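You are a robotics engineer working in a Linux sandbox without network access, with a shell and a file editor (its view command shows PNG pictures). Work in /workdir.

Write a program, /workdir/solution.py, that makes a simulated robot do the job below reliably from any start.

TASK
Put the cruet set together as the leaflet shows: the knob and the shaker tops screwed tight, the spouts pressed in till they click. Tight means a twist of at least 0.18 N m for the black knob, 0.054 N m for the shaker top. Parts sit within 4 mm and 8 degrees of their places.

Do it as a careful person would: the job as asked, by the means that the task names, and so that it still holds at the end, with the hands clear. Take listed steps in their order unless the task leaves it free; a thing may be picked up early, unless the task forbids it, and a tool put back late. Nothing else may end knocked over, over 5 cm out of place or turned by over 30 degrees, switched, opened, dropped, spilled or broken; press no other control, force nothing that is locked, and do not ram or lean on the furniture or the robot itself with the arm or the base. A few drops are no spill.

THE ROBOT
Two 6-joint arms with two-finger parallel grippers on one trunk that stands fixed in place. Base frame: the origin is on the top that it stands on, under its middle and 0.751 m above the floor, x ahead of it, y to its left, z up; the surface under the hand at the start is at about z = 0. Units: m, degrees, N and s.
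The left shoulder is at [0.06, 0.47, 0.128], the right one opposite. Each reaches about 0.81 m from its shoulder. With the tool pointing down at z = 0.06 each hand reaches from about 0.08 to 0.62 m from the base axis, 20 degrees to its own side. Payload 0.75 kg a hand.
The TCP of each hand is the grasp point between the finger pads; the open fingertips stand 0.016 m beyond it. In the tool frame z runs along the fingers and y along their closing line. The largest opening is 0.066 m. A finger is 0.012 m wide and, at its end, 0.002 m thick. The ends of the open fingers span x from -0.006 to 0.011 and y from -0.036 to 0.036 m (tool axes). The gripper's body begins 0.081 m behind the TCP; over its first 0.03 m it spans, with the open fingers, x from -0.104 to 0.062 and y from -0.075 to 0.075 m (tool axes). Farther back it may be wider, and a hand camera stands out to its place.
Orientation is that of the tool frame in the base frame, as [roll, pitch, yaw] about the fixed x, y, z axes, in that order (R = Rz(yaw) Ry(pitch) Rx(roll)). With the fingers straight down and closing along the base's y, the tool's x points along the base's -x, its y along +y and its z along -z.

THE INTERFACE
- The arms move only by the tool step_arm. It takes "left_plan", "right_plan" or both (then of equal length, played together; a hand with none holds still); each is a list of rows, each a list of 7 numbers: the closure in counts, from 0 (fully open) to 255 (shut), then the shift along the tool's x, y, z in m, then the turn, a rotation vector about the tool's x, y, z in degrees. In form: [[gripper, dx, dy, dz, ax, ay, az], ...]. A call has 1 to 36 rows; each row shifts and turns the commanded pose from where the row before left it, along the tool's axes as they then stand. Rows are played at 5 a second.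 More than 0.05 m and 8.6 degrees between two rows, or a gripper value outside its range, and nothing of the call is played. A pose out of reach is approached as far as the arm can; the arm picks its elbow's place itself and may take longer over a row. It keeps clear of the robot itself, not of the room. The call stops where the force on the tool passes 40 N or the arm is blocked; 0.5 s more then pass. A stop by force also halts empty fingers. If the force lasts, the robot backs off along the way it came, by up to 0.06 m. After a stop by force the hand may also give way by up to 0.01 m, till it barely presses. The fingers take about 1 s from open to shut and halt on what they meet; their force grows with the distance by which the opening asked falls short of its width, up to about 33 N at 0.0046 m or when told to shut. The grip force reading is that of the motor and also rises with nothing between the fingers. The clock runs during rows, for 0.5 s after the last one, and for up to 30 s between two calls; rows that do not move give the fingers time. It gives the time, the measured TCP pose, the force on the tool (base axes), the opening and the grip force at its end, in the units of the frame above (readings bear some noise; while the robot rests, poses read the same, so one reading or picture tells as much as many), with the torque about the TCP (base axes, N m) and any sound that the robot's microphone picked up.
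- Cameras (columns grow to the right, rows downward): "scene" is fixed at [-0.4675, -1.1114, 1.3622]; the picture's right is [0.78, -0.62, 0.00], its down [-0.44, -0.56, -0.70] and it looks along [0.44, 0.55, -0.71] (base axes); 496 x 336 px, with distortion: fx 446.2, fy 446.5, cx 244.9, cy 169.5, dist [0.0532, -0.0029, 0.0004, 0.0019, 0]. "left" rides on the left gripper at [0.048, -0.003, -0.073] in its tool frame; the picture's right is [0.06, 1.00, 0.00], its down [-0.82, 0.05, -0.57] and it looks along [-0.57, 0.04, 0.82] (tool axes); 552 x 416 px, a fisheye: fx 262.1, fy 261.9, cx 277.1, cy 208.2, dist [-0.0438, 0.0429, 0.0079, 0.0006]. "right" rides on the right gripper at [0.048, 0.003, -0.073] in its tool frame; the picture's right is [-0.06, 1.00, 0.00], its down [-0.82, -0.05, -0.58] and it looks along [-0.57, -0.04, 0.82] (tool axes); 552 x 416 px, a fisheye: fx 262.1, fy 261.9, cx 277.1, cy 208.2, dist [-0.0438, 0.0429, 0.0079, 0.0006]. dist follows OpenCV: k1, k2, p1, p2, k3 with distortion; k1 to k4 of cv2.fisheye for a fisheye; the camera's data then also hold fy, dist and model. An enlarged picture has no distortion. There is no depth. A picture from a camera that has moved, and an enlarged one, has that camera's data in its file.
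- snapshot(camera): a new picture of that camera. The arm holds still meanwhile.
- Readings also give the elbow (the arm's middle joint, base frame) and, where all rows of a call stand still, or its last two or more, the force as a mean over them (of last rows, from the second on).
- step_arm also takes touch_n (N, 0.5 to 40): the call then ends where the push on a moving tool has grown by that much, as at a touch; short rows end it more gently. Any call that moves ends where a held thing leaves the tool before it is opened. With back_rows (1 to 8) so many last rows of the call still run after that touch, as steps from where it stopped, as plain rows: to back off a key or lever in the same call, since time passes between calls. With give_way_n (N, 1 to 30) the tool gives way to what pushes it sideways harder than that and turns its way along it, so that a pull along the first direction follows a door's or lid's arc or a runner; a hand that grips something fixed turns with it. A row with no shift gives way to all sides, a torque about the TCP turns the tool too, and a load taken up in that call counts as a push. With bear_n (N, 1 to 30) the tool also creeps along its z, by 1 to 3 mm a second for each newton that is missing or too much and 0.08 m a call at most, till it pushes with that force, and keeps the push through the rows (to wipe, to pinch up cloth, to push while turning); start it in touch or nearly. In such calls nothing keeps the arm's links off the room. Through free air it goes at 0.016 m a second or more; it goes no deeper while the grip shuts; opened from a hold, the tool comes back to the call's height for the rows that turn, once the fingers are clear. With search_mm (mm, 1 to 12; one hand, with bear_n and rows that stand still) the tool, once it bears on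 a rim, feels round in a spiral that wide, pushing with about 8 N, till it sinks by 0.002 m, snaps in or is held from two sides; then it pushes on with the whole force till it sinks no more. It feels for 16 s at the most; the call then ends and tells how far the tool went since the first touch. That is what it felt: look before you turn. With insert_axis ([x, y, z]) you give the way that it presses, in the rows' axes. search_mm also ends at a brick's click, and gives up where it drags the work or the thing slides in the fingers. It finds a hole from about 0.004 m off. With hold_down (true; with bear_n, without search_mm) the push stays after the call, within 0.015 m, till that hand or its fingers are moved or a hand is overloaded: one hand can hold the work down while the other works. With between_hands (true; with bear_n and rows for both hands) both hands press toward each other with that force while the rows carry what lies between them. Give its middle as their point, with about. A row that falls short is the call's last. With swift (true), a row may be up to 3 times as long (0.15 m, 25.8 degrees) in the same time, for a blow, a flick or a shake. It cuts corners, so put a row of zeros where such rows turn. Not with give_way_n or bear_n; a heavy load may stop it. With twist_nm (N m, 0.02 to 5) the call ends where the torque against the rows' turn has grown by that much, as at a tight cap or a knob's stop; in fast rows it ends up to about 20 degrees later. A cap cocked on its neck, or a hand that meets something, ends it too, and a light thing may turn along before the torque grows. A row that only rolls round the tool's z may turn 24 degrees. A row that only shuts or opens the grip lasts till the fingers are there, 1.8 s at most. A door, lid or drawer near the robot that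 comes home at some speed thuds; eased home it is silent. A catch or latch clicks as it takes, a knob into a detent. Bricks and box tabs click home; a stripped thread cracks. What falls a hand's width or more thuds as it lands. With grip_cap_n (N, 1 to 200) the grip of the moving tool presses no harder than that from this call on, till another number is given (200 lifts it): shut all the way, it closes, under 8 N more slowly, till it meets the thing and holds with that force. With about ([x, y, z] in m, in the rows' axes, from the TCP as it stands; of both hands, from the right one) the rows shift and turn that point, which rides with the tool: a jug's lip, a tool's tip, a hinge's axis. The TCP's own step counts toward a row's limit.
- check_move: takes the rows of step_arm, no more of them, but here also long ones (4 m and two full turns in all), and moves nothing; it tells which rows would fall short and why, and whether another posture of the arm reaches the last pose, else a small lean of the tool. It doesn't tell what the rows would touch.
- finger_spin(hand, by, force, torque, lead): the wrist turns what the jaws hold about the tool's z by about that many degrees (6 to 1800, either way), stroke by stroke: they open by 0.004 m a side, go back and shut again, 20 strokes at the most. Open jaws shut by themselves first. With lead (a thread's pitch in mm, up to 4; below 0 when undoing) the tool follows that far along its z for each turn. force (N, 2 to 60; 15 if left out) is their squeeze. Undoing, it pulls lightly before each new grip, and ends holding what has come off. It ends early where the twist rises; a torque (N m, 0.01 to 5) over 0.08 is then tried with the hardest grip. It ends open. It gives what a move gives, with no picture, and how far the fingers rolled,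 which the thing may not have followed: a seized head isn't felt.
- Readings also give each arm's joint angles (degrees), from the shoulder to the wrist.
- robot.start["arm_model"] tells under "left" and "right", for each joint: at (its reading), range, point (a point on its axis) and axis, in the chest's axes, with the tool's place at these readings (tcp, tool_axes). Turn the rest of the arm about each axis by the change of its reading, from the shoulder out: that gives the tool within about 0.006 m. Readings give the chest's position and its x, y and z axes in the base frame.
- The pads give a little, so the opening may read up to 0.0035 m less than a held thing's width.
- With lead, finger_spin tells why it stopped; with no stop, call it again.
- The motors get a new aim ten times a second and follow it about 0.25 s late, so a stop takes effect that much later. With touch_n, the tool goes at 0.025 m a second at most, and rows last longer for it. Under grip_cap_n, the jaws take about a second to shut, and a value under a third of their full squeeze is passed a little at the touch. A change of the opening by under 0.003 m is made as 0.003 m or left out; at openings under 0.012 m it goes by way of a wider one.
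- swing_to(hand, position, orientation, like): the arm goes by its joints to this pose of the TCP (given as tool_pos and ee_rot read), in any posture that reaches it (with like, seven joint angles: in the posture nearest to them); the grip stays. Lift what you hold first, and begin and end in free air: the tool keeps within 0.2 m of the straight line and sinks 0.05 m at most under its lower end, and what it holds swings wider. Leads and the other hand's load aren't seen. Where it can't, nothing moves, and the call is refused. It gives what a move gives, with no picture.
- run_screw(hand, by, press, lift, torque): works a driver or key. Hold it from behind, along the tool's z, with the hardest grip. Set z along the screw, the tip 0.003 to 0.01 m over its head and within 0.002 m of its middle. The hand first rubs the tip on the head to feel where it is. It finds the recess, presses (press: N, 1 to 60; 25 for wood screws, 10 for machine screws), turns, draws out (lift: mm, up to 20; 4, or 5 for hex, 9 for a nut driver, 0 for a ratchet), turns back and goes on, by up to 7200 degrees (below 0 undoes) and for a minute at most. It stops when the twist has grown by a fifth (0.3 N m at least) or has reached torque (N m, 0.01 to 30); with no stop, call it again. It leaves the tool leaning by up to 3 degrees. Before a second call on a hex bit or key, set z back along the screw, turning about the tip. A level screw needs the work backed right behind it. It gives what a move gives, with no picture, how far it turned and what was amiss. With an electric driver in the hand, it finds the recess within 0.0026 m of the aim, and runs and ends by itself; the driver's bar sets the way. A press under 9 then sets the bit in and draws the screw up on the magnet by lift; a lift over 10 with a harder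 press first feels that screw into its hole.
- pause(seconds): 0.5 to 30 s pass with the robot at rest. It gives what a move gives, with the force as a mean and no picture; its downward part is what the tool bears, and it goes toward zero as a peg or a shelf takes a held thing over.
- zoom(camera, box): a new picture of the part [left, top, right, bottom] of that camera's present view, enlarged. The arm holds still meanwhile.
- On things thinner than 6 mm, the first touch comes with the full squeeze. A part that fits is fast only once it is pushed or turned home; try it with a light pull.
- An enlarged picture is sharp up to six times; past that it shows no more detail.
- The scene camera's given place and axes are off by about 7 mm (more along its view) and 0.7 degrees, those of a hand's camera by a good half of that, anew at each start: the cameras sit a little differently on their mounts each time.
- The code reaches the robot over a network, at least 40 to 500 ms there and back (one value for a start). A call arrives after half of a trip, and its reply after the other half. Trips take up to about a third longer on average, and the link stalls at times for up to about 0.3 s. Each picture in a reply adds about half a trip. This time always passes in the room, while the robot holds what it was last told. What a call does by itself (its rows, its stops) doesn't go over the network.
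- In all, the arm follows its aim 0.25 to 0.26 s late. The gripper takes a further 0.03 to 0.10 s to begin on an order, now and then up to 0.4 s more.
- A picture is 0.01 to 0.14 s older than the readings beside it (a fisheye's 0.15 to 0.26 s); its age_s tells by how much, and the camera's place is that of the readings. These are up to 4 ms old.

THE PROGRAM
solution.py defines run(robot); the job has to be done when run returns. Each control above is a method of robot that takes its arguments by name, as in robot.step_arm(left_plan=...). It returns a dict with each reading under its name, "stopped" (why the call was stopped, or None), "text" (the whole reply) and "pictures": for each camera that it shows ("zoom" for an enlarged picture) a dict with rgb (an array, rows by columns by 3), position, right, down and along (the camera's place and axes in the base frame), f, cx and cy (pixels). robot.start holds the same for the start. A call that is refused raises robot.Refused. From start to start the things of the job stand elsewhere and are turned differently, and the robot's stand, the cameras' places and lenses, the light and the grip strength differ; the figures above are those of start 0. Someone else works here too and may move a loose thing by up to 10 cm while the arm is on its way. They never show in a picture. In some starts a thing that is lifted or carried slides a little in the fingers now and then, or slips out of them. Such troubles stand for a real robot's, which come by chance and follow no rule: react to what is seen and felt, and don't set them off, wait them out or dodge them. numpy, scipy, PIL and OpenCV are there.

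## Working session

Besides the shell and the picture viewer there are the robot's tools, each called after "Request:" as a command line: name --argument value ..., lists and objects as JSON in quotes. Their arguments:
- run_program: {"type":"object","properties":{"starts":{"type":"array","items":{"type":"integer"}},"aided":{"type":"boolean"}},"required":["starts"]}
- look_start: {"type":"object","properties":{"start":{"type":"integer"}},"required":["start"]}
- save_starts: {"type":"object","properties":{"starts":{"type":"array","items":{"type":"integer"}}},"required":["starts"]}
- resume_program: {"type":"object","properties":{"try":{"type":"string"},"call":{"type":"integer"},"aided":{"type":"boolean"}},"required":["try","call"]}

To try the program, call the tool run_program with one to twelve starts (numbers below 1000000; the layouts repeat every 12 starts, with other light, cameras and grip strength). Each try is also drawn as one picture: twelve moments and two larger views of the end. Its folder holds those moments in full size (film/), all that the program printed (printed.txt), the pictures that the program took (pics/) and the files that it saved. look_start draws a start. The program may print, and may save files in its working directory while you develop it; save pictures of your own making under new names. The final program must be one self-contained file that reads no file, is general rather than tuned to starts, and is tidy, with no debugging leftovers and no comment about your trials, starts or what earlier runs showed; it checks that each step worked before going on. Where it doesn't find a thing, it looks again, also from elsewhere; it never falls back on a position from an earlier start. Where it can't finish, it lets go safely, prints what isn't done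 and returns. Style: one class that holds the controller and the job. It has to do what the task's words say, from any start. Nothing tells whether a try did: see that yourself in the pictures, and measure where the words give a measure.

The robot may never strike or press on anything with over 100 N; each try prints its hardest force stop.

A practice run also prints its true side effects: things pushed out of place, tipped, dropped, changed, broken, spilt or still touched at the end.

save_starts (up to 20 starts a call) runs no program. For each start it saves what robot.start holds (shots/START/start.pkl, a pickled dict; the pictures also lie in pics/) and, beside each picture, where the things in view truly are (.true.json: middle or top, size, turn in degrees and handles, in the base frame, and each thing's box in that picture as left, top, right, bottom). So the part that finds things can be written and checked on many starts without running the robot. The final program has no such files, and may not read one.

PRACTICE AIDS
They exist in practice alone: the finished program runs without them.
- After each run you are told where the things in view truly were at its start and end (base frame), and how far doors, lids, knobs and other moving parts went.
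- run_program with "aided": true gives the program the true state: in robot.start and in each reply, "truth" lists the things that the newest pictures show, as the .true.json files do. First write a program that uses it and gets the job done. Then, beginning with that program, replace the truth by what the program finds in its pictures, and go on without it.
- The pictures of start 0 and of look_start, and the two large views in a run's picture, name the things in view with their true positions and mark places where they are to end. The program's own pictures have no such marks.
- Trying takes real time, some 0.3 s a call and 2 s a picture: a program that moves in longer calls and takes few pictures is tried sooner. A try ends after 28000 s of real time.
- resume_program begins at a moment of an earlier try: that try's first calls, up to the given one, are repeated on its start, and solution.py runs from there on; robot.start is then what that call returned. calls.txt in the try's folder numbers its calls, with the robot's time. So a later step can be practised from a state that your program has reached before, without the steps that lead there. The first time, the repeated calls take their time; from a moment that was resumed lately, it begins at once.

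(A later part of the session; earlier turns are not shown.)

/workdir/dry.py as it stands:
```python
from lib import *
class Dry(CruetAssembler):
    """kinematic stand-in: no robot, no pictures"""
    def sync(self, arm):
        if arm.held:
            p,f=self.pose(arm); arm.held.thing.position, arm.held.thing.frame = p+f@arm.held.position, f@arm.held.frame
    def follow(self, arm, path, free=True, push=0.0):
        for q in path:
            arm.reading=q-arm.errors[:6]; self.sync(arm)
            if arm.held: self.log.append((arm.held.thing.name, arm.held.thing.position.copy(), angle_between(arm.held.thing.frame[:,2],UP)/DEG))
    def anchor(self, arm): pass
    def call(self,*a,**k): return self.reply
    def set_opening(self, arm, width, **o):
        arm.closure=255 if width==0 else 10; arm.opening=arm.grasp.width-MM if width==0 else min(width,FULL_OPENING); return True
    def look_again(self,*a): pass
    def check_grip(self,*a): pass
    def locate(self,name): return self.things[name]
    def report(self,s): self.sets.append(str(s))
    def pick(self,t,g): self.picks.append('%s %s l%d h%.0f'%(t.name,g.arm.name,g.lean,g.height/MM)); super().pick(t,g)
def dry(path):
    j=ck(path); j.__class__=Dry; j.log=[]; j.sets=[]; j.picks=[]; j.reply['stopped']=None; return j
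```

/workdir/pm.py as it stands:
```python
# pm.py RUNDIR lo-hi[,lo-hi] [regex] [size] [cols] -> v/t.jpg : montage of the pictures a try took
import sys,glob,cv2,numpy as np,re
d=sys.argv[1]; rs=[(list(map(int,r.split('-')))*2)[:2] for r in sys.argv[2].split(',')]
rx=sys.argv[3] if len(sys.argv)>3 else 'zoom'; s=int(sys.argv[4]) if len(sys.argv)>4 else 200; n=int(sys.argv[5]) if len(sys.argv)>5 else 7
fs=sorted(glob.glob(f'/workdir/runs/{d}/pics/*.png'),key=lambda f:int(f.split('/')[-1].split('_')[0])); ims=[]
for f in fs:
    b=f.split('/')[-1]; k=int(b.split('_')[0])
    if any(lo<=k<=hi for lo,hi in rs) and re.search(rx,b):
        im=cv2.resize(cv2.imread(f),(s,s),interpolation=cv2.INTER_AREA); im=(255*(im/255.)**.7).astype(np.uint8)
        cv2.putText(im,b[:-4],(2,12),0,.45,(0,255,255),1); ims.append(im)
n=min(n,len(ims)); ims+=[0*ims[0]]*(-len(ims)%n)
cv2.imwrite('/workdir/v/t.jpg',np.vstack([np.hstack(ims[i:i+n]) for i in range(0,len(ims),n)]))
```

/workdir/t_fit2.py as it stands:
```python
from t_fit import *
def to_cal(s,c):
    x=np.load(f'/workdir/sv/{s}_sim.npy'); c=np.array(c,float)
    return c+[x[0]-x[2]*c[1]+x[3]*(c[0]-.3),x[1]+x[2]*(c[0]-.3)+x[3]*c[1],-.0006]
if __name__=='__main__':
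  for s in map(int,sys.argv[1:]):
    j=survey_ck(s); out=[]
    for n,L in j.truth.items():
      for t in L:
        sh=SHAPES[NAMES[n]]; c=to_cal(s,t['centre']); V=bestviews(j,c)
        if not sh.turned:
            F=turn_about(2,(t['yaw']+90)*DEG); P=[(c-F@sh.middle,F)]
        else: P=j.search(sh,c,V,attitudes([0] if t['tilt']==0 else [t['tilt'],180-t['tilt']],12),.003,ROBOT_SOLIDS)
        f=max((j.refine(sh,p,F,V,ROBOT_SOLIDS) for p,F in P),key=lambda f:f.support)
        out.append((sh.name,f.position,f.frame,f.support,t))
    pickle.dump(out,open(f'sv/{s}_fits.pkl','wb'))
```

View /workdir/v/t.jpg

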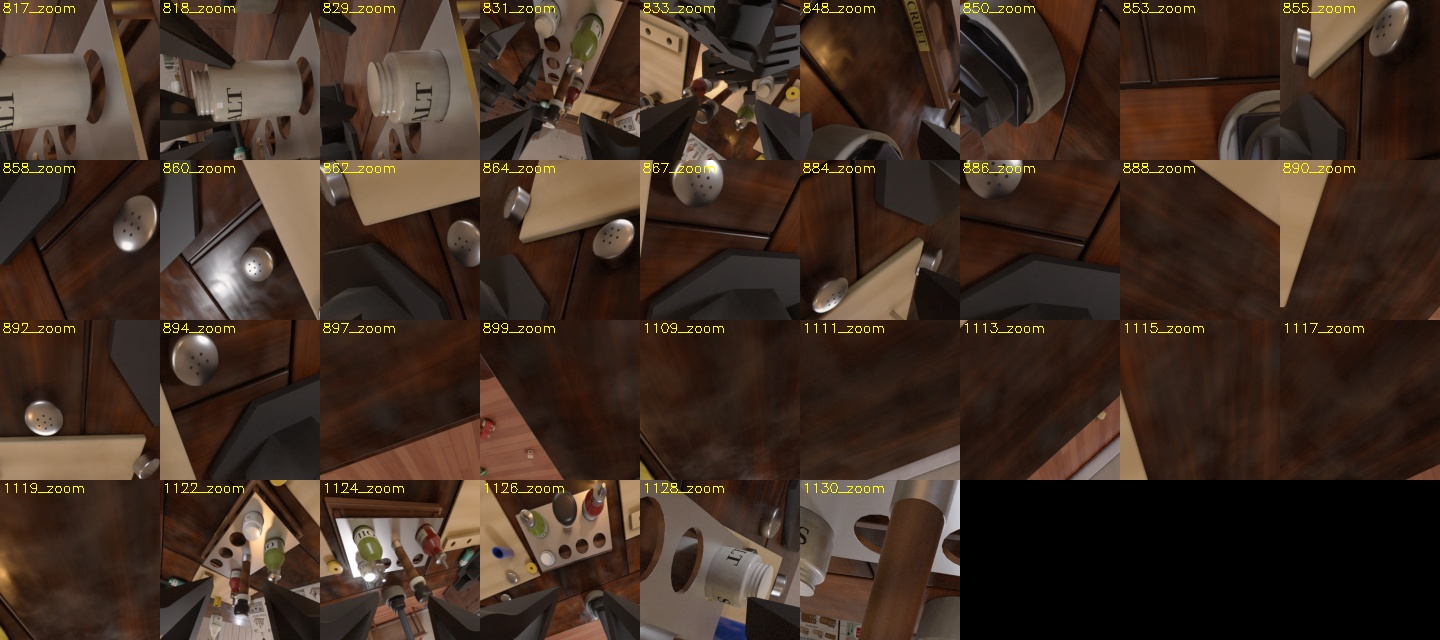

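```bash
cd /workdir && for d in runs/05[2-9]_* runs/060_*; do [ -f $d/out.txt ] && awk -v d=$d '/===== stand/{exit} /STOCK/{sub(/.*missing /,""); sub(/\].*/,"]"); s=s" "$0} END{if(s!=" []")print d, s}' $d/out.txt; done; python3 pm.py 061_start123 30-60 right 380 4; cat src/c_vision.py | sed -n 1,110p; grep -n -A16 '^TINTS' src/a_x_shapes.py
```

```text
runs/052_start42  ['pepper', 'pot'] ['pepper'] []
runs/052_start43  ['pepper'] ['pepper'] ['pepper'] []
runs/053_start47  ['pot'] []
runs/055_start56  ['pepper', 'sugar', 'pot'] []
runs/055_start57  ['pepper'] []
runs/056_start68  ['pepper'] []
runs/056_start69  ['pepper', 'sugar'] []
runs/056_start70  ['pepper'] []
runs/056_start71  ['pot'] []
runs/057_start73  ['salt'] []
runs/057_start74  ['pepper'] []
runs/057_start78  ['salt', 'pepper'] ['pepper'] ['pepper'] ['pepper'] ['pepper']
runs/057_start79  ['pepper'] []
runs/057_start80  ['pepper', 'pot'] []
runs/057_start82  ['pepper'] []
runs/057_start83  ['pot'] []
runs/058_start78 
runs/060_start89  ['pepper'] []
runs/060_start90  ['pepper', 'pot'] ['pepper'] []
runs/060_start91  ['pepper'] ['pepper'] ['pepper'] []
runs/060_start92  ['pepper'] []
runs/060_start94  ['pepper'] []
runs/060_start95  ['pepper', 'pot'] []

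    # ------------------------------------------------------------------ fitting shapes to pictures

    @staticmethod
    def pixel_size(view, point):
        """Width of a pixel at a point, in metres."""
        across = frame_along(point - view.centre)[:, :2].T * MM
        return MM / norm(project(view, point + across) - project(view, point)).mean()

    @staticmethod
    def tones(rgb):
        """Log brightness and two log colour ratios."""
        mix = np.array([[0.3, 0.5, 0.2], [1.0, -1.0, 0.0], [0.0, -1.0, 1.0]], np.float32)
        return np.log(rgb.astype(np.float32) + 10) @ mix.T

    @staticmethod
    def tint_match(view, tones, tint):
        """How much more pixels look like a tint than like the table or the boards, from 0 to 1."""
        def likeness(name):
            offset = (tones - view.arm.light - TINTS[name][0]) / TINTS[name][1]
            return 1 / (1 + dot(offset, offset) / 8) ** 4

        own = likeness(tint)
        return own / (own + likeness("table") + likeness("board") * (tint != "board") + 0.07)

    @staticmethod
    def sample(image, pixels):
        pixels = np.clip(pixels, -5, 2000).astype(np.float32)
        return cv2.remap(image, pixels[..., 0], pixels[..., 1], cv2.INTER_LINEAR, borderMode=cv2.BORDER_REPLICATE)

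    @staticmethod
    def view_balls(view):
        """Balls of both arms as they stood when a picture was taken."""
        found = []
        for arm, reading, opening in view.postures:
            position, frame, _, points = arm_frames(arm, reading + arm.errors[:6])
            balls = hand_balls(opening)
            if arm is view.arm:
                balls = balls[:2 * len(FINGER_BALLS)]
            balls[:, :3] = position + balls[:, :3] @ frame.T
            links = np.vstack([np.linspace(points[1], points[2], 8), np.linspace(points[2], points[3], 8)[:-1]])
            found += [balls * [1, 1, 1, 1.15] + [0, 0, 0, MM], np.c_[links, np.full(len(links), 0.035)]]
        return np.vstack(found)

    def unblocked(self, view, points, solids):
        """Which points lie inside a picture with nothing known in front of them."""
        pixels, offset = project(view, points), points - view.centre
        depth = norm(offset)
        rays = offset / depth[:, None]
        clear = ((pixels > 3) & (pixels < np.array(view.size) - 4)).all(1) & (rays @ view.frame[:, 2] > 0.42)
        if not clear.any():
            return clear
        balls = self.view_balls(view)
        towards = balls[:, :3] - view.centre
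        along = rays @ towards.T
        covered = (dot(towards, towards) - along ** 2 < balls[:, 3] ** 2) & (along > 0) & (along < depth[:, None] + 2 * MM)
        clear &= ~covered.any(1)
        clear[clear] = ~hidden_by(solids, view.centre, points[clear])
        return clear

    def patch(self, view, centre, radius, step):
        """The picture redrawn on a square that faces the camera, with the points of that square."""
        axes = frame_along(centre - view.centre)
        marks = np.arange(-int(radius / step), int(radius / step) + 1) * step
        points = centre + marks[None, :, None] * axes[:, 0] + marks[:, None, None] * axes[:, 1]
        blur = 0.45 * step / self.pixel_size(view, centre)
        image = cv2.GaussianBlur(view.rgb, (0, 0), blur) if blur > 0.6 else view.rgb
        return self.tones(self.sample(image, project(view, points))), points, axes

    @staticmethod
    def edge_directions(tones):
        """For each pixel the doubled angle of its edge, as a vector that is longer for a clearer edge."""
        smooth = cv2.GaussianBlur(tones, (0, 0), 0.7) * np.float32([1, 1.6, 1.6])
        gx, gy = (cv2.Sobel(smooth, -1, *order, scale=0.125) for order in ((1, 0), (0, 1)))
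        power = dot(gx, gx) + dot(gy, gy)
        scale = 1 / (power + 0.35 * cv2.GaussianBlur(power, (0, 0), 2.0) + 0.02 ** 2)
        return np.dstack([(dot(gx, gx) - dot(gy, gy)) * scale, 2 * dot(gx, gy) * scale])

    def search(self, shape, centre, views, frames, span, solids, heights, count=3):
        """Best poses of a shape near a point, by edge and tint votes; its lowest point lies within heights."""
        step = shape.spacing / 2.2
        moves = ball_grid(span, 2 * step)
        slide = int(span / step) + 1
        total = np.zeros((len(frames), len(moves)), np.float32)
        for view in views:
            tones, square, axes = self.patch(view, centre, (shape.reach + span) * 1.15 + 4 * step, step)
            size, depth = len(square), norm(centre - view.centre)
            coarse = square[::4, ::4] + (view.centre - square[::4, ::4]) * (shape.reach * 0.6 / depth)
            clear = self.unblocked(view, coarse.reshape(-1, 3), solids).reshape(coarse.shape[:2])
            if not clear.any():
                continue
            clear = np.kron(clear, np.ones((4, 4), np.float32))[2:, 2:]
            clear = np.pad(clear, (0, 2), "edge")[:size, :size]
            maps = np.dstack([self.edge_directions(tones), np.full((size, size), -0.2)]) * clear[..., None]
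            tints = np.dstack([(self.tint_match(view, tones, tint) - 0.3) * clear for tint in shape.tints])

            def windows(image, points):
                local = (points + centre - view.centre) @ axes
                corner = np.rint(local[:, :2] / local[:, 2:] * depth / step).astype(int) + size // 2 - slide
                corner = np.clip(corner, 0, size - 2 * slide - 1)
                strips = np.lib.stride_tricks.sliding_window_view(image, (2 * slide + 1, 2 * slide + 1), (1, 2))
                return strips[:, corner[:, 1], corner[:, 0]].reshape(-1, (2 * slide + 1) ** 2)

            maps, tints = (np.ascontiguousarray(np.moveaxis(image, 2, 0), np.float32) for image in (maps, tints))
            eyes = (view.centre - centre) @ frames + shape.middle
            local = (moves + centre - view.centre) @ axes
            cell = np.clip(np.rint(local[:, :2] / local[:, 2:] * depth / step).astype(int) + slide, 0, 2 * slide)
            cell = cell[:, 1] * (2 * slide + 1) + cell[:, 0]
            trust = min(1.0, 1.1 * MM / self.pixel_size(view, centre))
            for k, (points, tangents, weights) in enumerate(zip(*outline(shape, eyes))):
217:TINTS = {name: np.float32(row).reshape(2, 3) for name, row in {
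218-    "white": (0.25, -0.07, 0.08, 0.22, 0.06, 0.08), "black": (-1.1, 0.04, 0.0, 0.3, 0.07, 0.1),
219-    "steel": (-0.07, 0.02, 0.02, 0.25, 0.06, 0.07), "metal": (-0.3, 0.02, 0.01, 0.42, 0.08, 0.1),
220-    "cork": (-0.35, 0.14, -0.28, 0.3, 0.06, 0.1), "wood": (-0.69, 0.29, -0.26, 0.18, 0.06, 0.1),
221-    "green": (-0.5, -0.14, -0.65, 0.35, 0.08, 0.22), "red": (-0.9, 0.7, 0.0, 0.35, 0.2, 0.12),
222-    "scarlet": (-0.6, 0.92, -0.2, 0.3, 0.2, 0.12), "teal": (-0.3, -0.53, 0.02, 0.35, 0.18, 0.1),
223-    "yellow": (-0.25, 0.12, -0.88, 0.4, 0.08, 0.22), "blue": (-0.67, -0.2, 0.69, 0.35, 0.16, 0.22),
224-    "board": (-0.12, 0.07, -0.17, 0.28, 0.05, 0.09), "table": (-1.28, 0.33, -0.18, 0.27, 0.13, 0.13)}.items()}
225-BOARDS = ("plain board", "holder board")
226-LARGE_THINGS = ("stand", "rack")
227-SMALL_THINGS = ("stem", "collar", "knob", "oil", "vinegar", "spout 1", "spout 2", "salt", "pepper", "sugar",
228-                "top 1", "top 2", "top 3", "pot", "liner", "lid", "dipper")
229-LEAFLET_LEAN, LEAFLET_WIDTH = 30 * DEG, 420
230-
231-
232-def shape_of(name):
233-    return SHAPES[name.rstrip(" 123")]
```

View /workdir/v/t.jpg

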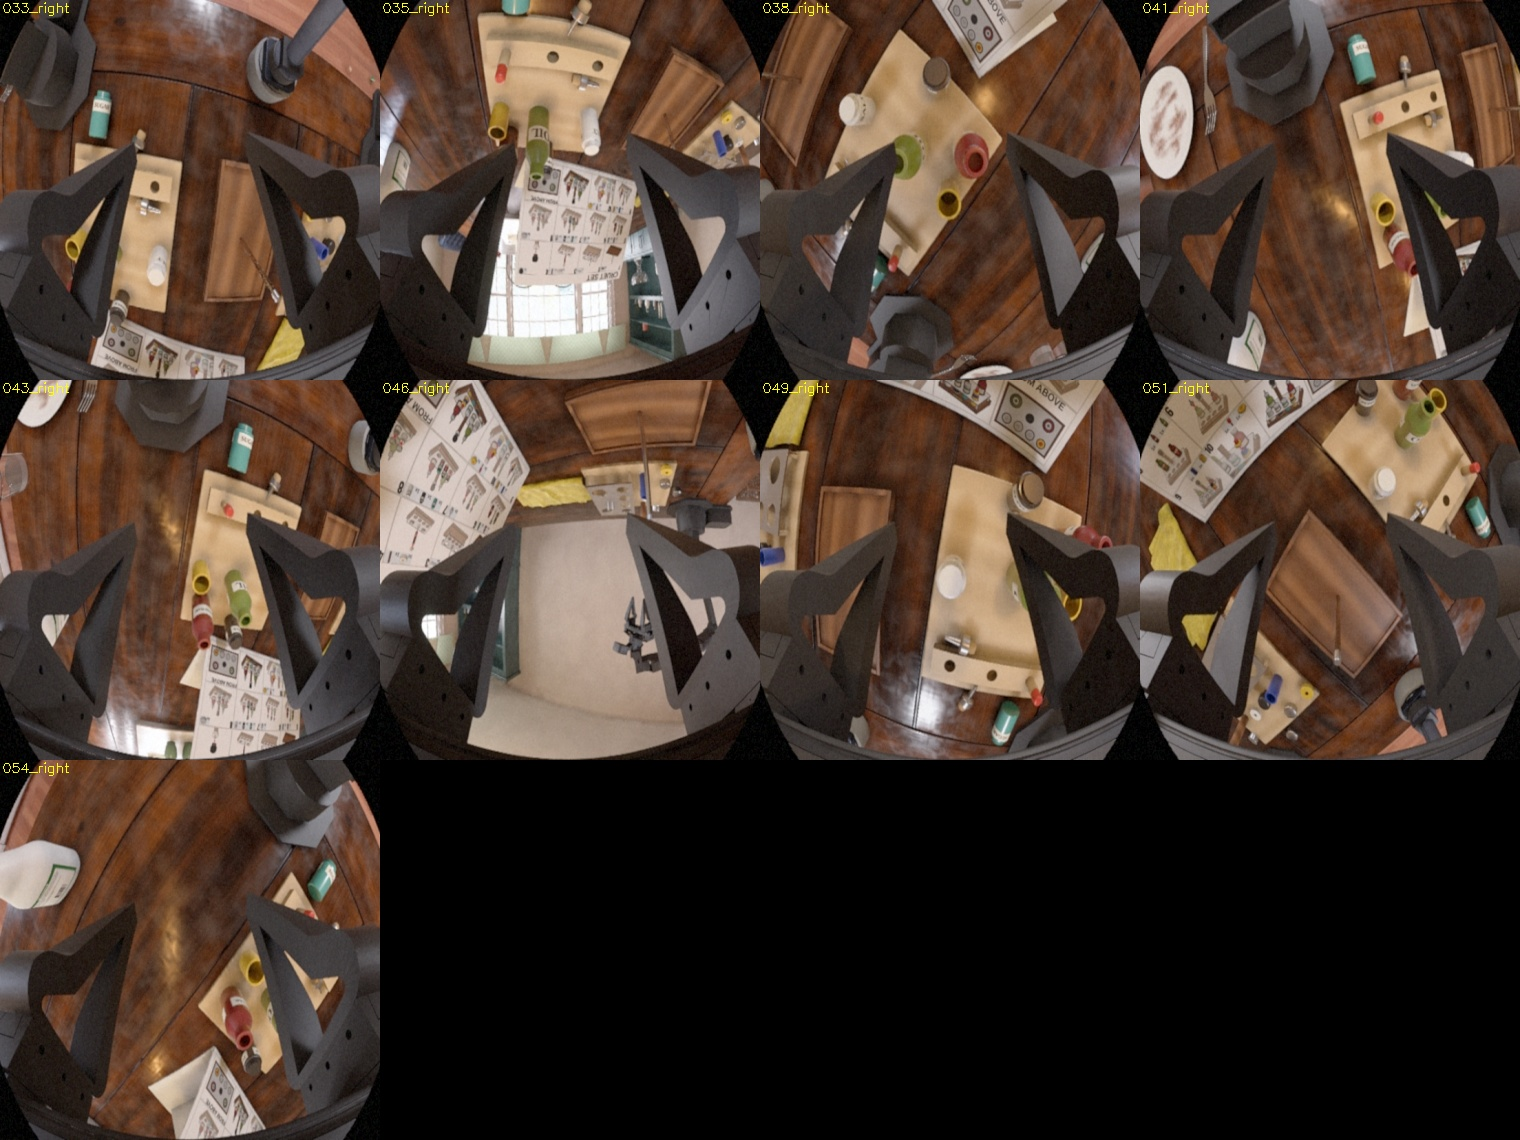

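```bash
cd /workdir && cat devlib.py; cat t_survey.py; cat t_votes.py | head -40; ls sv | head -40; ls runs/*/survey.pkl | wc -l; ls keep_views; nproc; free -g | head -2
```

```text
import numpy as np, cv2, pickle, time
from scipy.spatial.transform import Rotation as Rot
def RR(rpy): return Rot.from_euler('xyz',rpy,degrees=True).as_matrix()
def rv(v): return Rot.from_rotvec(np.radians(v)).as_matrix()
DOWN=np.diag([-1.,1,-1])
def tool(yaw=0,pitch=0,spin=0):
    # pitch>0: fingers lean toward heading
    return rv([0,0,yaw])@rv([0,-pitch,0])@DOWN@rv([0,0,spin])
class Dev:
    def __init__(s,robot):
        s.robot=robot; s.r=robot.start; s.log=[]
        s.cmd={h:s.meas(h) for h in('left','right')}; s.g={'left':0,'right':0}
        s.log.append(('start',robot.start))
    def meas(s,h): return np.array(s.r[h+'_tool_pos']),RR(s.r[h+'_ee_rot'])
    def call(s,name,**k):
        r=getattr(s.robot,name)(**k)
        if 'left_tool_pos' in r: s.r=r
        return r
    def swing(s,h,p,R,**k):
        r=s.call('swing_to',hand=h,position=[float(x) for x in p],orientation=[float(x) for x in Rot.from_matrix(R).as_euler('xyz',degrees=True)],**k)
        s.cmd[h]=(np.array(p,float),R); return r
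    def rows(s,h,p,R,v=0.03,w=8,n=None):
        p0,R0=s.cmd[h]; p=np.array(p,float)
        d=Rot.from_matrix(R0.T@R).as_rotvec()
        n=n or max(1,int(np.ceil(np.linalg.norm(p-p0)/v)),int(np.ceil(np.degrees(np.linalg.norm(d))/w)))
        out=[]
        for i in range(n):
            Ri=R0@Rot.from_rotvec(d*i/n).as_matrix()
            out.append([s.g[h]]+[float(x) for x in Ri.T@(p-p0)/n]+[float(x) for x in np.degrees(d)/n])
        return out
    def move(s,h,p,R=None,v=0.03,w=8,n=None,hold=0,**k):
        if R is None: R=s.cmd[h][1]
        rows=s.rows(h,p,R,v,w,n)+[[s.g[h],0,0,0,0,0,0]]*hold
        for i in range(0,len(rows),36):
            r=s.call('step_arm',**{h+'_plan':rows[i:i+36]},**k)
            if r['stopped']: print('STOP',r['stopped'])
        s.cmd[h]=(np.array(p,float),R); return r
    def grip(s,h,g,**k):
        s.g[h]=g
        return s.call('step_arm',**{h+'_plan':[[g,0,0,0,0,0,0]]*2},**k)
    def pr(s,h,tag=''):
        p,R=s.meas(h); pc,Rc=s.cmd[h]
        print(tag,'t',s.r['time_s'],'p',p,'err mm',np.round((p-pc)*1e3,1),'deg',np.round(Rot.from_matrix(R@Rc.T).as_rotvec(degrees=True),1),'F',s.r[h+'_ft_force'],'w',s.r[h+'_gripper_width'])
    def snap(s,cam,tag=''):
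        r=s.call('snapshot',camera=cam); s.log.append((tag,cam,r['pictures'][cam],{k:v for k,v in s.r.items() if k!='pictures'})); return r['pictures'][cam]
    def zoom(s,cam,box,tag=''):
        r=s.call('zoom',camera=cam,box=[float(b) for b in box]); s.log.append((tag,cam,r['pictures']['zoom'],{k:v for k,v in s.r.items() if k!='pictures'})); return r['pictures']['zoom']
    def dump(s): pickle.dump(s.log,open('log.pkl','wb'))
from lib import *
j=fake(0); rng=np.random.default_rng(int(sys.argv[1]))
g=cv2.imread('v/mask_r.png',0); mask=cv2.dilate((g<75).astype(np.uint8),np.ones((15,15)))>0
keep=np.vstack([ROBOT_SOLIDS,box((60,-560,0),(560,560,125)),box((170,-80,0),(400,80,185)),box((520,-300,0),(800,140,130)),box((590,-300,0),(800,140,275))])
G=np.array([(x,y,.02) for x in np.arange(.09,.56,.04) for y in np.arange(-.52,.5,.04) if min(np.hypot(x-.06,y-.47),np.hypot(x-.06,y+.47))>.11 and not(x>.5 and -.3<y) and not (x>.46 and y>.15)])
Lm=np.array([(.524+.571*z,y,z) for y in np.linspace(-.27,.11,6) for z in np.linspace(.03,.24,4)]+[(rng.uniform(.1,.5),rng.uniform(-.45,.45),0) for _ in range(40)])
Lw=np.r_[np.full(24,8.),np.full(40,1.)]
def seen(v,P):
    uv=project(v,P); ok=(uv[:,0]>15)&(uv[:,0]<537)&(uv[:,1]>12)&(uv[:,1]<404)&(unit(P-v.centre)@v.frame[:,2]>.5)
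    u=np.clip(uv,0,[551,415]).astype(int); return ok&~mask[u[:,1],u[:,0]]
C={h:[] for h in HANDS}
for h in HANDS:
    while len(C[h])<500:
        c=np.array([rng.integers(14,46)/100,rng.integers(0,50)/100*SIDE[h],rng.integers(18,32)/100,rng.integers(-18,18)*10,rng.integers(-5,12)*5,rng.integers(-3,4)*10])
        R=tool_frame(c[3]*DEG,c[4]*DEG)@turn_about(2,c[5]*DEG*0); q,sl=inverse(h,c[:3],R)
        if sl<5*DEG or abs(q[3])>95*DEG or j.clearance(h,q,hand_balls(.066),keep,.05)<.04: continue
        v=Record(**vars(j.arms[h].lens)); v.reading=q; S=j.pose_sensitivity([v])[0]
        d=G-v.centre; cov=seen(v,G)*np.minimum(1,.27/norm(d))*np.clip((-unit(d)[:,2]-.35)/.35,0,1)
        off=Lm-v.centre; dist=norm(off); w=seen(v,Lm)*Lw*np.minimum(1,.35/dist)**2/.002**2
        Jp=np.swapaxes(frame_along(off)[...,:2],1,2)/dist[:,None,None]; Jv=np.concatenate([-Jp,Jp@skew(off)],2)
        W=w[:,None,None]
        C[h].append(Record(c=c,q=q,S=S,cov=cov,V=np.swapaxes(Jp,1,2)@Jp*W,W=np.swapaxes(Jv,1,2)@Jp*W,U=(np.swapaxes(Jv,1,2)@Jv*W).sum(0)))
prior=np.tile(np.repeat([1.5*DEG,8*MM,.35*DEG],[6,3,3]),2)**-2
A=[]
for n,h in enumerate(HANDS):
    for p,l in(((.28,0,.1),.5),((.3,.28*SIDE[h],.02),0.)):
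        q,_=inverse(h,np.array(p),tool_frame(-SIDE[h]*.8,l)); a=np.zeros((3,24)); a[:,12*n:12*n+6]=jacobian(h,q,np.array(p))[:3]; A.append(a)
    A.append(2*np.eye(24)[12*n+6:12*n+9])
A=np.vstack(A)
def cost(S):
    n=len(S); V=sum(s.V for s in S)+np.eye(3); V[24:,2,2]+=1/MM**2*.3
    W=np.concatenate([s.W for s in S],1); red=-np.tensordot(W@np.linalg.inv(V),W,((0,2),(0,2)))
    for k,s in enumerate(S): red[6*k:6*k+6,6*k:6*k+6]+=s.U
    sl=np.hstack([np.vstack([s.S for s in S]),np.eye(6*n)])
    I=sl.T@red@sl+np.diag(np.r_[prior,np.tile(np.repeat([.3*MM,.05*DEG],3),n)**-2])
    P=np.linalg.solve(I,np.eye(len(I))[:,:24])[:24]; e=np.sqrt(np.trace(A@P@A.T)/len(A))*1e3
    cv=-np.sort(-np.array([s.cov for s in S]),0)[:4]; u=(np.array([1,1,1,.6])@(1-cv)**2)
    return e+1.2*np.sqrt((u**2).mean()),e,np.sqrt((u**2).mean()),(cv>.3).sum(0).min()
N=9; H=['left']*N+['right']*N; S=[C[h][rng.integers(500)] for h in H]; best=cost(S)
t0=time.time()
while time.time()-t0<100:
    k=rng.integers(2*N); T=list(S); T[k]=C[H[k]][rng.integers(500)]; c=cost(T)
    if c[0]<best[0]: S,best=T,c
print(best)
for h in HANDS:
    P=[s for s,hh in zip(S,H) if hh==h]; st=j.joints(h); en=j.rest_posture(h)
    Q=np.array([s.q for s in P]+[st,en]); D=abs(Q[:,None]-Q).max(-1)+.3*norm(Q[:,None]-Q)
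    o=min(itertools.permutations(range(N)),key=lambda o:D[N,o[0]]+sum(D[a,b] for a,b in zip(o,o[1:]))+D[o[-1],N+1])
    print(h,[tuple([float(x) for x in P[i].c[:3]]+[int(x) for x in P[i].c[3:5]]) for i in o])
from t_fit2 import *
ims=[]
for s in (6,9,4):
    j=survey_ck(s); j.fixtures=[]; j.measure_light(j.views); g=j.table_grid(j.views)
    for n,l in (('rack',3),('pepper',2),('top',0),('salt',2),('stand',0)):
        j.proposals(SHAPES[n],g,1); v=g.votes[SHAPES[n].tints[-1]][::-1,::-1,l]
        ims.append(label(cv2.applyColorMap(cv2.resize((np.clip(v*1.3,0,1)*255).astype(np.uint8),None,fx=2.5,fy=2.5),cv2.COLORMAP_INFERNO),'%d %s'%(s,n)))
cv2.imwrite('v/m.png',grid([ims[i*5+k] for k in range(5) for i in range(3)],3))
0.pkl
0_inv.pkl
0_sim.npy
1.pkl
10.pkl
10_inv.pkl
10_sim.npy
11.pkl
11_inv.pkl
11_sim.npy
13.pkl
13_inv.pkl
14.pkl
14_inv.pkl
15.pkl
15_inv.pkl
16.pkl
16_inv.pkl
17.pkl
17_inv.pkl
18.pkl
18_inv.pkl
19.pkl
19_inv.pkl
1_inv.pkl
1_sim.npy
2.pkl
20.pkl
20_inv.pkl
21.pkl
21_inv.pkl
22.pkl
22_inv.pkl
23.pkl
23_inv.pkl
24.pkl
24_inv.pkl
2_inv.pkl
2_sim.npy
3.pkl
0
2
               total        used        free      shared  buff/cache   available
Mem:               3           0           3           0           0           3ls: cannot access 'runs/*/survey.pkl': No such file or directory
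ls: cannot access 'keep_views': No such file or directory
```

```bash
cd /workdir && sed -n 110,249p src/c_vision.py; sed -n 1,60p src/a_x_shapes.py
```

```text
            for k, (points, tangents, weights) in enumerate(zip(*outline(shape, eyes))):
                shown = weights > 0
                along = tangents[shown] @ frames[k].T @ axes
                angle = 2 * np.arctan2(along[:, 1], along[:, 0])
                mix = np.float32([-np.cos(angle), -np.sin(angle), np.ones_like(angle)] * weights[shown])
                votes = mix.ravel() @ windows(maps, (points[shown] - shape.middle) @ frames[k].T)
                skin = shape.skin
                area = skin[:, 6] * dot(unit(eyes[k] - skin[:, :3]), skin[:, 3:6]) / (shape.spacing * TINT_BAND)
                skin, area = skin[area > 0], area[area > 0]
                mix = np.float32(area * (skin[:, 7] == np.arange(len(tints))[:, None]))
                votes += mix.ravel() @ windows(tints, (skin[:, :3] - shape.middle) @ frames[k].T)
                votes = cv2.dilate(votes.reshape(2 * slide + 1, -1), np.ones((3, 3)), iterations=int(slack_of(view) / step + 0.3))
                total[k] += trust * votes.ravel()[cell]
        lowest = ((shape.hull - shape.middle) @ frames[:, 2].T).min(0)
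        lowest = centre[2] + moves[:, 2] + lowest[:, None]
        total[(lowest < heights[0] - 1.5 * step) | (lowest > heights[1] + 1.5 * step)] = -1e6
        poses = []
        for _ in range(count):
            k, m = np.unravel_index(total.argmax(), total.shape)
            poses.append(Record(shape=shape, position=centre + moves[m] - frames[k] @ shape.middle, frame=frames[k]))
            axis = 2 if shape.turned else 0
            alike = frames[:, :, axis] @ frames[k, :, axis] > np.cos(25 * DEG)
            total[np.ix_(alike, norm(moves - moves[m]) < 6 * MM)] = -1e6
        return poses

    def find_edges(self, view, image, points, tangents, window, grain):
        """For outline samples: the direction across, the offset to the best edge, and its strength."""
        across = unit(np.cross(tangents, points - view.centre))
        pixels = project(view, points)
        side, ahead = ((project(view, points + grain * way) - pixels) for way in (across, tangents))
        half = int(2.2 * window / grain) + 2
        marks = np.arange(-half, half + 1)
        line = pixels[:, None] + marks[:, None] * side[:, None]
        lines = [self.sample(image, line + k * ahead[:, None]).astype(np.float32) for k in (-2, -1, 0, 1, 2)]
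        behind, tones, beyond = (self.tones(sum(part) / len(part)) * np.float32([1, 1.6, 1.6])
                                 for part in (lines[:2], lines, lines[3:]))
        change, askew = norm(tones[:, 2:] - tones[:, :-2]), norm(beyond - behind)[:, 2:-2]
        before, here, after = change[:, :-2], change[:, 1:-1], change[:, 2:]
        offsets = (marks[2:-2] + 0.5 * (after - before) / np.maximum(2 * here - before - after, 1e-6)) * grain
        clutter = 0.06 ** 2 + 2 * askew ** 2 + 0.1 * change.max(1)[:, None] ** 2
        strength = (here >= before) * (here > after) * here ** 2 / (here ** 2 + clutter)
        best = np.arange(len(points)), (strength * np.exp(-0.5 * np.minimum((offsets / window) ** 2, 50))).argmax(1)
        return across, np.clip(offsets[best], -3 * window, 3 * window), np.minimum(1.15 * strength[best], 1)

    def seen_outline(self, thing, view, solids):
        """Points, tangents and weights of the part of a thing's outline that a picture should show."""
        eye = (view.centre - thing.position) @ thing.frame
        points, tangents, weights = (part[0] for part in outline(thing.shape, eye[None]))
        points, shown = thing.position + points @ thing.frame.T, weights > 0
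        shown[shown] = self.unblocked(view, points[shown], solids)
        return points[shown], tangents[shown] @ thing.frame.T, weights[shown]

    def edge_votes(self, thing, view, solids, span):
        """How well a thing's outline lies on a picture's edges for a square of shifts across the line of sight."""
        points, tangents, weights = self.seen_outline(thing, view, solids)
        if len(points) < 6:
            return np.zeros((1, 1), np.float32), np.zeros((1, 1, 3)), np.eye(3)[:, :2]
        middle = points.mean(0)
        pixel, axes = self.pixel_size(view, middle), frame_along(middle - view.centre)[:, :2]
        step = max(0.5 * MM, pixel, span / 16)
        marks = np.arange(-int(span / step), int(span / step) + 1) * step
        shifts = marks[:, None, None] * axes[:, 0] + marks[:, None] * axes[:, 1]
        small = cv2.resize(view.rgb, None, fx=pixel / step, fy=pixel / step, interpolation=cv2.INTER_AREA)
        pixels = (project(view, points[:, None] + shifts.reshape(-1, 3)) + 0.5) * pixel / step - 0.5
        along = project(view, points + MM * tangents) - project(view, points)
        angle = 2 * np.arctan2(along[:, 1], along[:, 0])
        votes = -np.einsum("kn,nmk->m", np.array([np.cos(angle), np.sin(angle)]) * weights,
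                           self.sample(self.edge_directions(self.tones(small)), pixels))
        return np.float32(np.maximum(votes, 0)).reshape(shifts.shape[:2]), shifts, axes / step

    def slide(self, thing, views, solids, span, prior):
        """The shift of a thing, and a further one for each picture, that lay its outline best on their edges."""
        moves = ball_grid(span, max(0.5 * MM, span / 10))
        total, found = np.zeros(len(moves)), []
        for view in views:
            votes, shifts, axes = self.edge_votes(thing, view, solids, span + 3 * slack_of(view))
            across = unit(axes.T)
            firmness = across.T @ np.linalg.inv(across @ view.slack @ across.T) @ across
            loose = cv2.dilate(votes, np.uint8(dot(shifts @ firmness, shifts) < 2.5))
            total += loose[tuple(np.clip(np.rint(moves @ axes).astype(int) + len(votes) // 2, 0, len(votes) - 1).T)]
            found.append((votes.ravel(), shifts.reshape(-1, 3), across.T @ across, firmness))
        move = moves[((total + 1) * np.exp(-0.02 * dot(moves @ prior[:3, :3], moves))).argmax()]
        extras = []
        for votes, shifts, flatten, firmness in found:
            rest = shifts - move @ flatten
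            extras.append(rest[((votes + 1) * np.exp(-0.05 * dot(rest @ firmness, rest))).argmax()] * (votes.size > 1))
        return move, extras

    def refine(self, thing, views, solids, window, prior=LOOSE, span=0.0):
        """Pull a thing's pose onto the edges in the pictures, each of which may be off by its slack.

        The prior is a 6 x 6 information matrix for shift and turn about the shape's middle.
        """
        moved, shifts = np.zeros(6), np.zeros((len(views), 3))
        if span or max(map(slack_of, views)) > MM:
            moved[:3], shifts = self.slide(thing, views, solids, span, prior)
        shape, frame, sights = thing.shape, thing.frame, []
        position, middle = thing.position + moved[:3], middle_of(thing) + moved[:3]
        for view, shift in zip(views, shifts):
            pixel = self.pixel_size(view, middle)
            grain = max(0.7 * pixel, 0.25 * MM)
            sights.append(Record(view=view, grain=grain, shift=shift, image=view.rgb if grain < 1.3 * pixel
                                 else cv2.GaussianBlur(view.rgb, (0, 0), 0.45 * grain / pixel)))
        for round_ in range(8):
            information, pull = prior.copy(), -prior @ moved
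            for sight in sights:
                view, reach = sight.view, max(window * 0.72 ** round_, 0.45 * MM, 1.1 * sight.grain)
                eye = (view.centre - position - sight.shift) @ frame
                points, tangents, weights = (part[0] for part in outline(shape, eye[None]))
                points, tangents = position + points @ frame.T, tangents @ frame.T
                if round_ in (0, 4):
                    sight.clear = weights > 0
                    sight.clear[sight.clear] = self.unblocked(view, points[sight.clear], solids)
                shown = sight.clear & (weights > 0)
                own, tug, sight.tally = np.zeros((6, 6)), np.zeros(6), (0, 0, 0)
                if shown.sum() >= 4:
                    across, offsets, strength = self.find_edges(view, sight.image, points[shown] + sight.shift,
                                                                tangents[shown], reach, sight.grain)
                    near = np.exp(-0.25 * (offsets / reach) ** 2)
                    rows = np.hstack([across, np.cross(points[shown] - middle, across)])
                    weighted = rows.T * weights[shown] * strength * near / (0.6 * MM + sight.grain) ** 2
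                    own, tug = weighted @ rows, weighted @ offsets
                    sight.tally = (weights[shown] @ (strength * near ** 2), weights[shown].sum(), weights.sum())
                firmness = np.linalg.inv(view.slack)
                sight.slack = np.linalg.inv(own[:3, :3] + firmness)
                taken = sight.slack @ (tug[:3] - firmness @ sight.shift)
                sight.shift, sight.follows = sight.shift + taken, sight.slack @ own[:3]
                information += own - own[:, :3] @ sight.follows
                pull += tug - own[:, :3] @ taken
            step = np.linalg.solve(information, pull)
            for sight in sights:
                sight.shift = sight.shift - sight.follows @ step
            moved += step
            middle, frame = middle + step[:3], turn(step[3:]) @ frame
            position = middle - frame @ shape.middle
        tally = np.array([sight.tally for sight in sights], float).reshape(-1, 3)
        return Record(shape=shape, position=position, frame=frame, spread=np.linalg.inv(information), tally=tally,
                      shifts=[(sight.shift, sight.slack) for sight in sights],
                      support=tally[:, 0].sum() / (tally[:, 1].sum() + 3),
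                      sightings=(tally[:, 1] / (tally[:, 2] + 1e-9)).sum())


def ring(radius, height, spacing, at=(0, 0)):
    """Points, tangents and outward directions round a level circle (mm)."""
    count = max(int(2 * np.pi * radius / spacing), 10)
    outward = heading(np.arange(count) * 2 * np.pi / count)
    return np.r_[at, height] + radius * outward, np.cross(UP, outward), outward


def edge_rows(points, tangents, face, other_face, crease, concave=False):
    """Edge samples: point, tangent, both faces' normals, weight as a crease, and concavity."""
    columns = [np.broadcast_to(part, points.shape) for part in (points * MM, tangents, face, other_face)]
    return np.hstack(columns + [np.tile([crease, concave], (len(points), 1))])


def box_edges(low, high, spacing, inward=False, standing=True):
    """The top and bottom edges of a box (mm), or those of a recess."""
    corners = np.array([low[:2], (high[0], low[1]), high[:2], (low[0], high[1])], float)
    rows = []
    for start, end in zip(corners, np.roll(corners, -1, 0)):
        count = max(int(norm(end - start) / spacing), 1)
        line = start + (np.arange(count)[:, None] + 0.5) / count * (end - start)
        tangent = unit(np.r_[end - start, 0])
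        side = np.cross(tangent, UP) * (-1 if inward else 1)
        rows.append(edge_rows(np.c_[line, np.full(count, high[2])], tangent, side, UP, 0.7))
        rows.append(edge_rows(np.c_[line, np.full(count, low[2])], tangent, side, UP if standing else -UP, 0.7, standing))
    return np.vstack(rows)


def hole_edges(radius, bottom, top, spacing, at):
    """Both rims of a hole in a plate that is seen from above."""
    points, tangents, outward = ring(radius, top, spacing, at)
    return np.vstack([edge_rows(points, tangents, -outward, UP, 0.7),
                      edge_rows(points - (top - bottom) * UP, tangents, -outward, UP, 0.7, True)])


def turned_surface(profile, spacing, colours=()):
    """Edge, limb and skin samples of a profile (radius, height) turned about z."""
    profile = np.array(profile, float)
    sides = np.diff(profile, axis=0)
    normals = unit(sides[:, ::-1] * [1, -1])
    edges, limbs, skin = [], [np.zeros((0, 4))], []
    for (radius, height), before, after in zip(profile[1:], normals, normals[1:]):
        points, tangents, outward = ring(radius, height, spacing)
        faces = [normal[0] * outward + normal[1] * UP for normal in (before, after)]
        concave = before[0] * after[1] < before[1] * after[0]
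        edges.append(edge_rows(points, tangents, *faces, 0.7 * (before @ after < 0.6), concave))
    for start, side, normal in zip(profile, sides, normals):
        count = int(norm(side) / spacing + 0.5)
        if normal[0] > 0.05 and count:
            along = start + (np.arange(count)[:, None] + 0.5) / count * side
            limbs.append(np.c_[along * MM, np.tile(normal, (count, 1))])
        count = int(norm(side) / (2 * spacing)) + 1
        for radius, height in start + (np.arange(count)[:, None] + 0.5) / count * side:
            for tint, (_, low, high) in enumerate(colours):
                if normal[0] > -0.5 and low <= height <= high:
                    points, _, outward = ring(radius, height, 2 * spacing)
                    area = 2 * np.pi * radius * norm(side) / count / len(points) * MM ** 2
                    skin.append(np.c_[points * MM, normal[0] * outward + normal[1] * UP,
                                      np.tile([area, tint], (len(points), 1))])
```

```bash
cd /workdir && cat lib.py; grep -l views.pkl *.py; cat t_st2.py | head -40; ls runs/060_start90 | head -8
```

```text
# offline loader: builds the solution's namespace from src/
import os,glob
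os.environ['OPENBLAS_NUM_THREADS']='1'
for _f in sorted(glob.glob('/workdir/src/*.py')): pass
exec(compile(''.join(open(f).read() for f in sorted(glob.glob('/workdir/src/[a-y]*.py'))),'/workdir/v/built.py','exec'))
open('/workdir/v/built.py','w').write(''.join(open(f).read() for f in sorted(glob.glob('/workdir/src/[a-y]*.py'))))
import pickle,sys,time,json
np.set_printoptions(precision=2,suppress=True,linewidth=190); cv2.setNumThreads(1)
def fake(start):
    return CruetAssembler(Record(start=pickle.load(open(f'/workdir/shots/{start}/start.pkl','rb'))))
def hcat(ims):
    h=max(i.shape[0] for i in ims); return np.hstack([np.pad(i,((0,h-i.shape[0]),(0,2),(0,0))) for i in ims])
def vcat(ims):
    w=max(i.shape[1] for i in ims); return np.vstack([np.pad(i,((0,2),(0,w-i.shape[1]),(0,0))) for i in ims])
def grid(ims,n): return vcat([hcat(ims[i:i+n]) for i in range(0,len(ims),n)])
def bright(rgb): return (255*(rgb[:,:,::-1]/255.)**.7).astype(np.uint8).copy()
def ck(path):
    j=CruetAssembler.__new__(CruetAssembler); j.__dict__.update(pickle.load(open(path,'rb')))
    j.__dict__.setdefault("views", [])
    for v in j.views: v.slack=scatter(.3)
    for a in j.arms: a.lens.slack=scatter(1.5); a.__dict__.setdefault('push', 0.0); a.__dict__.setdefault('guard', GUARD_MARGIN); a.held and a.held.__dict__.setdefault('engaged',False)
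    j.__dict__.setdefault('fitted', []); j.__dict__.setdefault('setbacks', 0); j.__dict__.setdefault('unseen', UNSEEN[:0]); j.fixtures=np.vstack(j.fixtures) if len(j.fixtures) else SURROUNDS; j.__dict__.setdefault('views', [])
    for t in j.things.values(): t.shape=SHAPES[t.shape.name]
    return j
def survey_ck(s): return ck(f'/workdir/sv/{s}.pkl')
NAMES={'cruet stand':'stand','holed rack':'rack','wooden stem':'stem','white collar':'collar','oil bottle':'oil','vinegar bottle':'vinegar','salt caster':'salt','pepper caster':'pepper','sugar caster':'sugar','mustard pot':'pot','blue liner':'liner','mustard lid':'lid','mustard dipper':'dipper','black knob':'knob','pouring spout':'spout','shaker top':'top'}
def draw(j,view,fit,size=220,solids=None,zoom=1.35,rad=None):
    sh=fit.shape; c=fit.position+fit.frame@sh.middle; ax=frame_along(c-view.centre); rad=rad or sh.reach*zoom
    m=np.linspace(-rad,rad,size); P=c+m[None,:,None]*ax[:,0]*-1+m[:,None,None]*ax[:,1]*-1
    im=bright(j.sample(view.rgb,project(view,P)))
    p,t,w=(a[0] for a in outline(sh,((view.centre-fit.position)@fit.frame)[None])); p=fit.position+p[w>0]@fit.frame.T
    ok=j.unblocked(view,p,ROBOT_SOLIDS if solids is None else solids)
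    l=(p-view.centre)@ax; uv=-l[:,:2]/l[:,2:]*norm(c-view.centre)/rad*(size-1)/2+(size-1)/2
    for q,o in zip(uv,ok): cv2.circle(im,tuple(np.round(q*16).astype(int).tolist()),12,(255,0,255) if o else (128,64,0),-1,cv2.LINE_AA,4)
    return im
def label(im,t): cv2.putText(im,t,(2,11),0,.38,(0,255,255),1); return im
def load_views(j, d, lo=1, hi=10**6):
    """views of a run (from views.pkl, or rebuilt from the wide pictures' json)"""
    arms={a.name:a for a in j.arms}; out=[]
    if os.path.exists(d+'/views.pkl'):
        f=open(d+'/views.pkl','rb'); files={}
        for p in glob.glob(d+'/pics/*.json'):
            if 'true' not in p: c=json.load(open(p)); files[tuple(np.round(c['position'],4)),round(c['cx'],1)]=p[:-4]+'png'
        while True:
            try: r=pickle.load(f)
            except EOFError: break
            if lo<=r['call']<=hi:
                v=Record(**r); v.arm=arms[r['arm']]; v.postures=[(arms[n],q,o) for n,q,o in r['postures']]
                v.rgb=cv2.imread(files[r['key']])[:,:,::-1].copy(); v.centre,v.frame=j.camera_pose(v.arm,v.reading); out.append(v)
        return out
    for p in sorted(glob.glob(d+'/pics/*.json'),key=lambda p:int(os.path.basename(p).split('_')[0])):
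        n,cam=os.path.basename(p)[:-5].split('_')[:2]
        if cam in arms and lo<=int(n)<=hi:
            pic=json.load(open(p)); pic['rgb']=cv2.imread(p[:-4]+'png')[:,:,::-1].copy(); a=arms[cam]
            fr=j.picture_frame(pic)@a.mount[1].T; a.reading=inverse(a.nominal,pic['position']-fr@a.mount[0],fr)[0]; a.opening=.066; a.other.reading=j.rest_posture(a.other)
            v=j.make_view(a,pic); v.call=int(n); out.append(v)
    return out
dev.py
lib.py
t_knob.py
t_lin.py
t_tight.py
t_tr.py
from dry import *
fs=sorted(glob.glob('runs/05[35]*/ck_*survey.pkl')); rng=np.random.default_rng(int(sys.argv[1]))
for k in range(40):
    f=fs[rng.integers(len(fs))]; j=dry(f); s=j.things['stand']
    for _ in range(300):
        s.position=np.r_[rng.uniform((.18,-.08),(.4,.08)),0]; s.frame=turn_about(2,rng.uniform(-np.pi,np.pi))
        if j.overlap(s,j.scenery(['stand'])[1:])<0.003: break
    p0=s.position.copy(); y0=turn_vector(s.frame)[2]/DEG; t=time.time()
    try: j.persist(j.place_stand)
    except Setback as e: j.sets.append('GAVE UP')
    L=[l for l in j.log if l[0]=='stand']
    if j.sets or L and max(l[1][2] for l in L)>.075: print(f.split('/')[1], (p0[:2]/MM).round(), round(y0), L and 'zmax %.0f tilt %.0f n %d t %.0f'%(max(l[1][2] for l in L)/MM, max(l[2] for l in L), len(L), time.time()-t), j.picks, j.sets)
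calls.txt
ck_0183_survey.pkl
ck_0224_stand.pkl
ck_0274_rack.pkl
ck_0323_stem.pkl
ck_0363_collar.pkl
ck_0493_knob.pkl
ck_0510_creep.pkl
```

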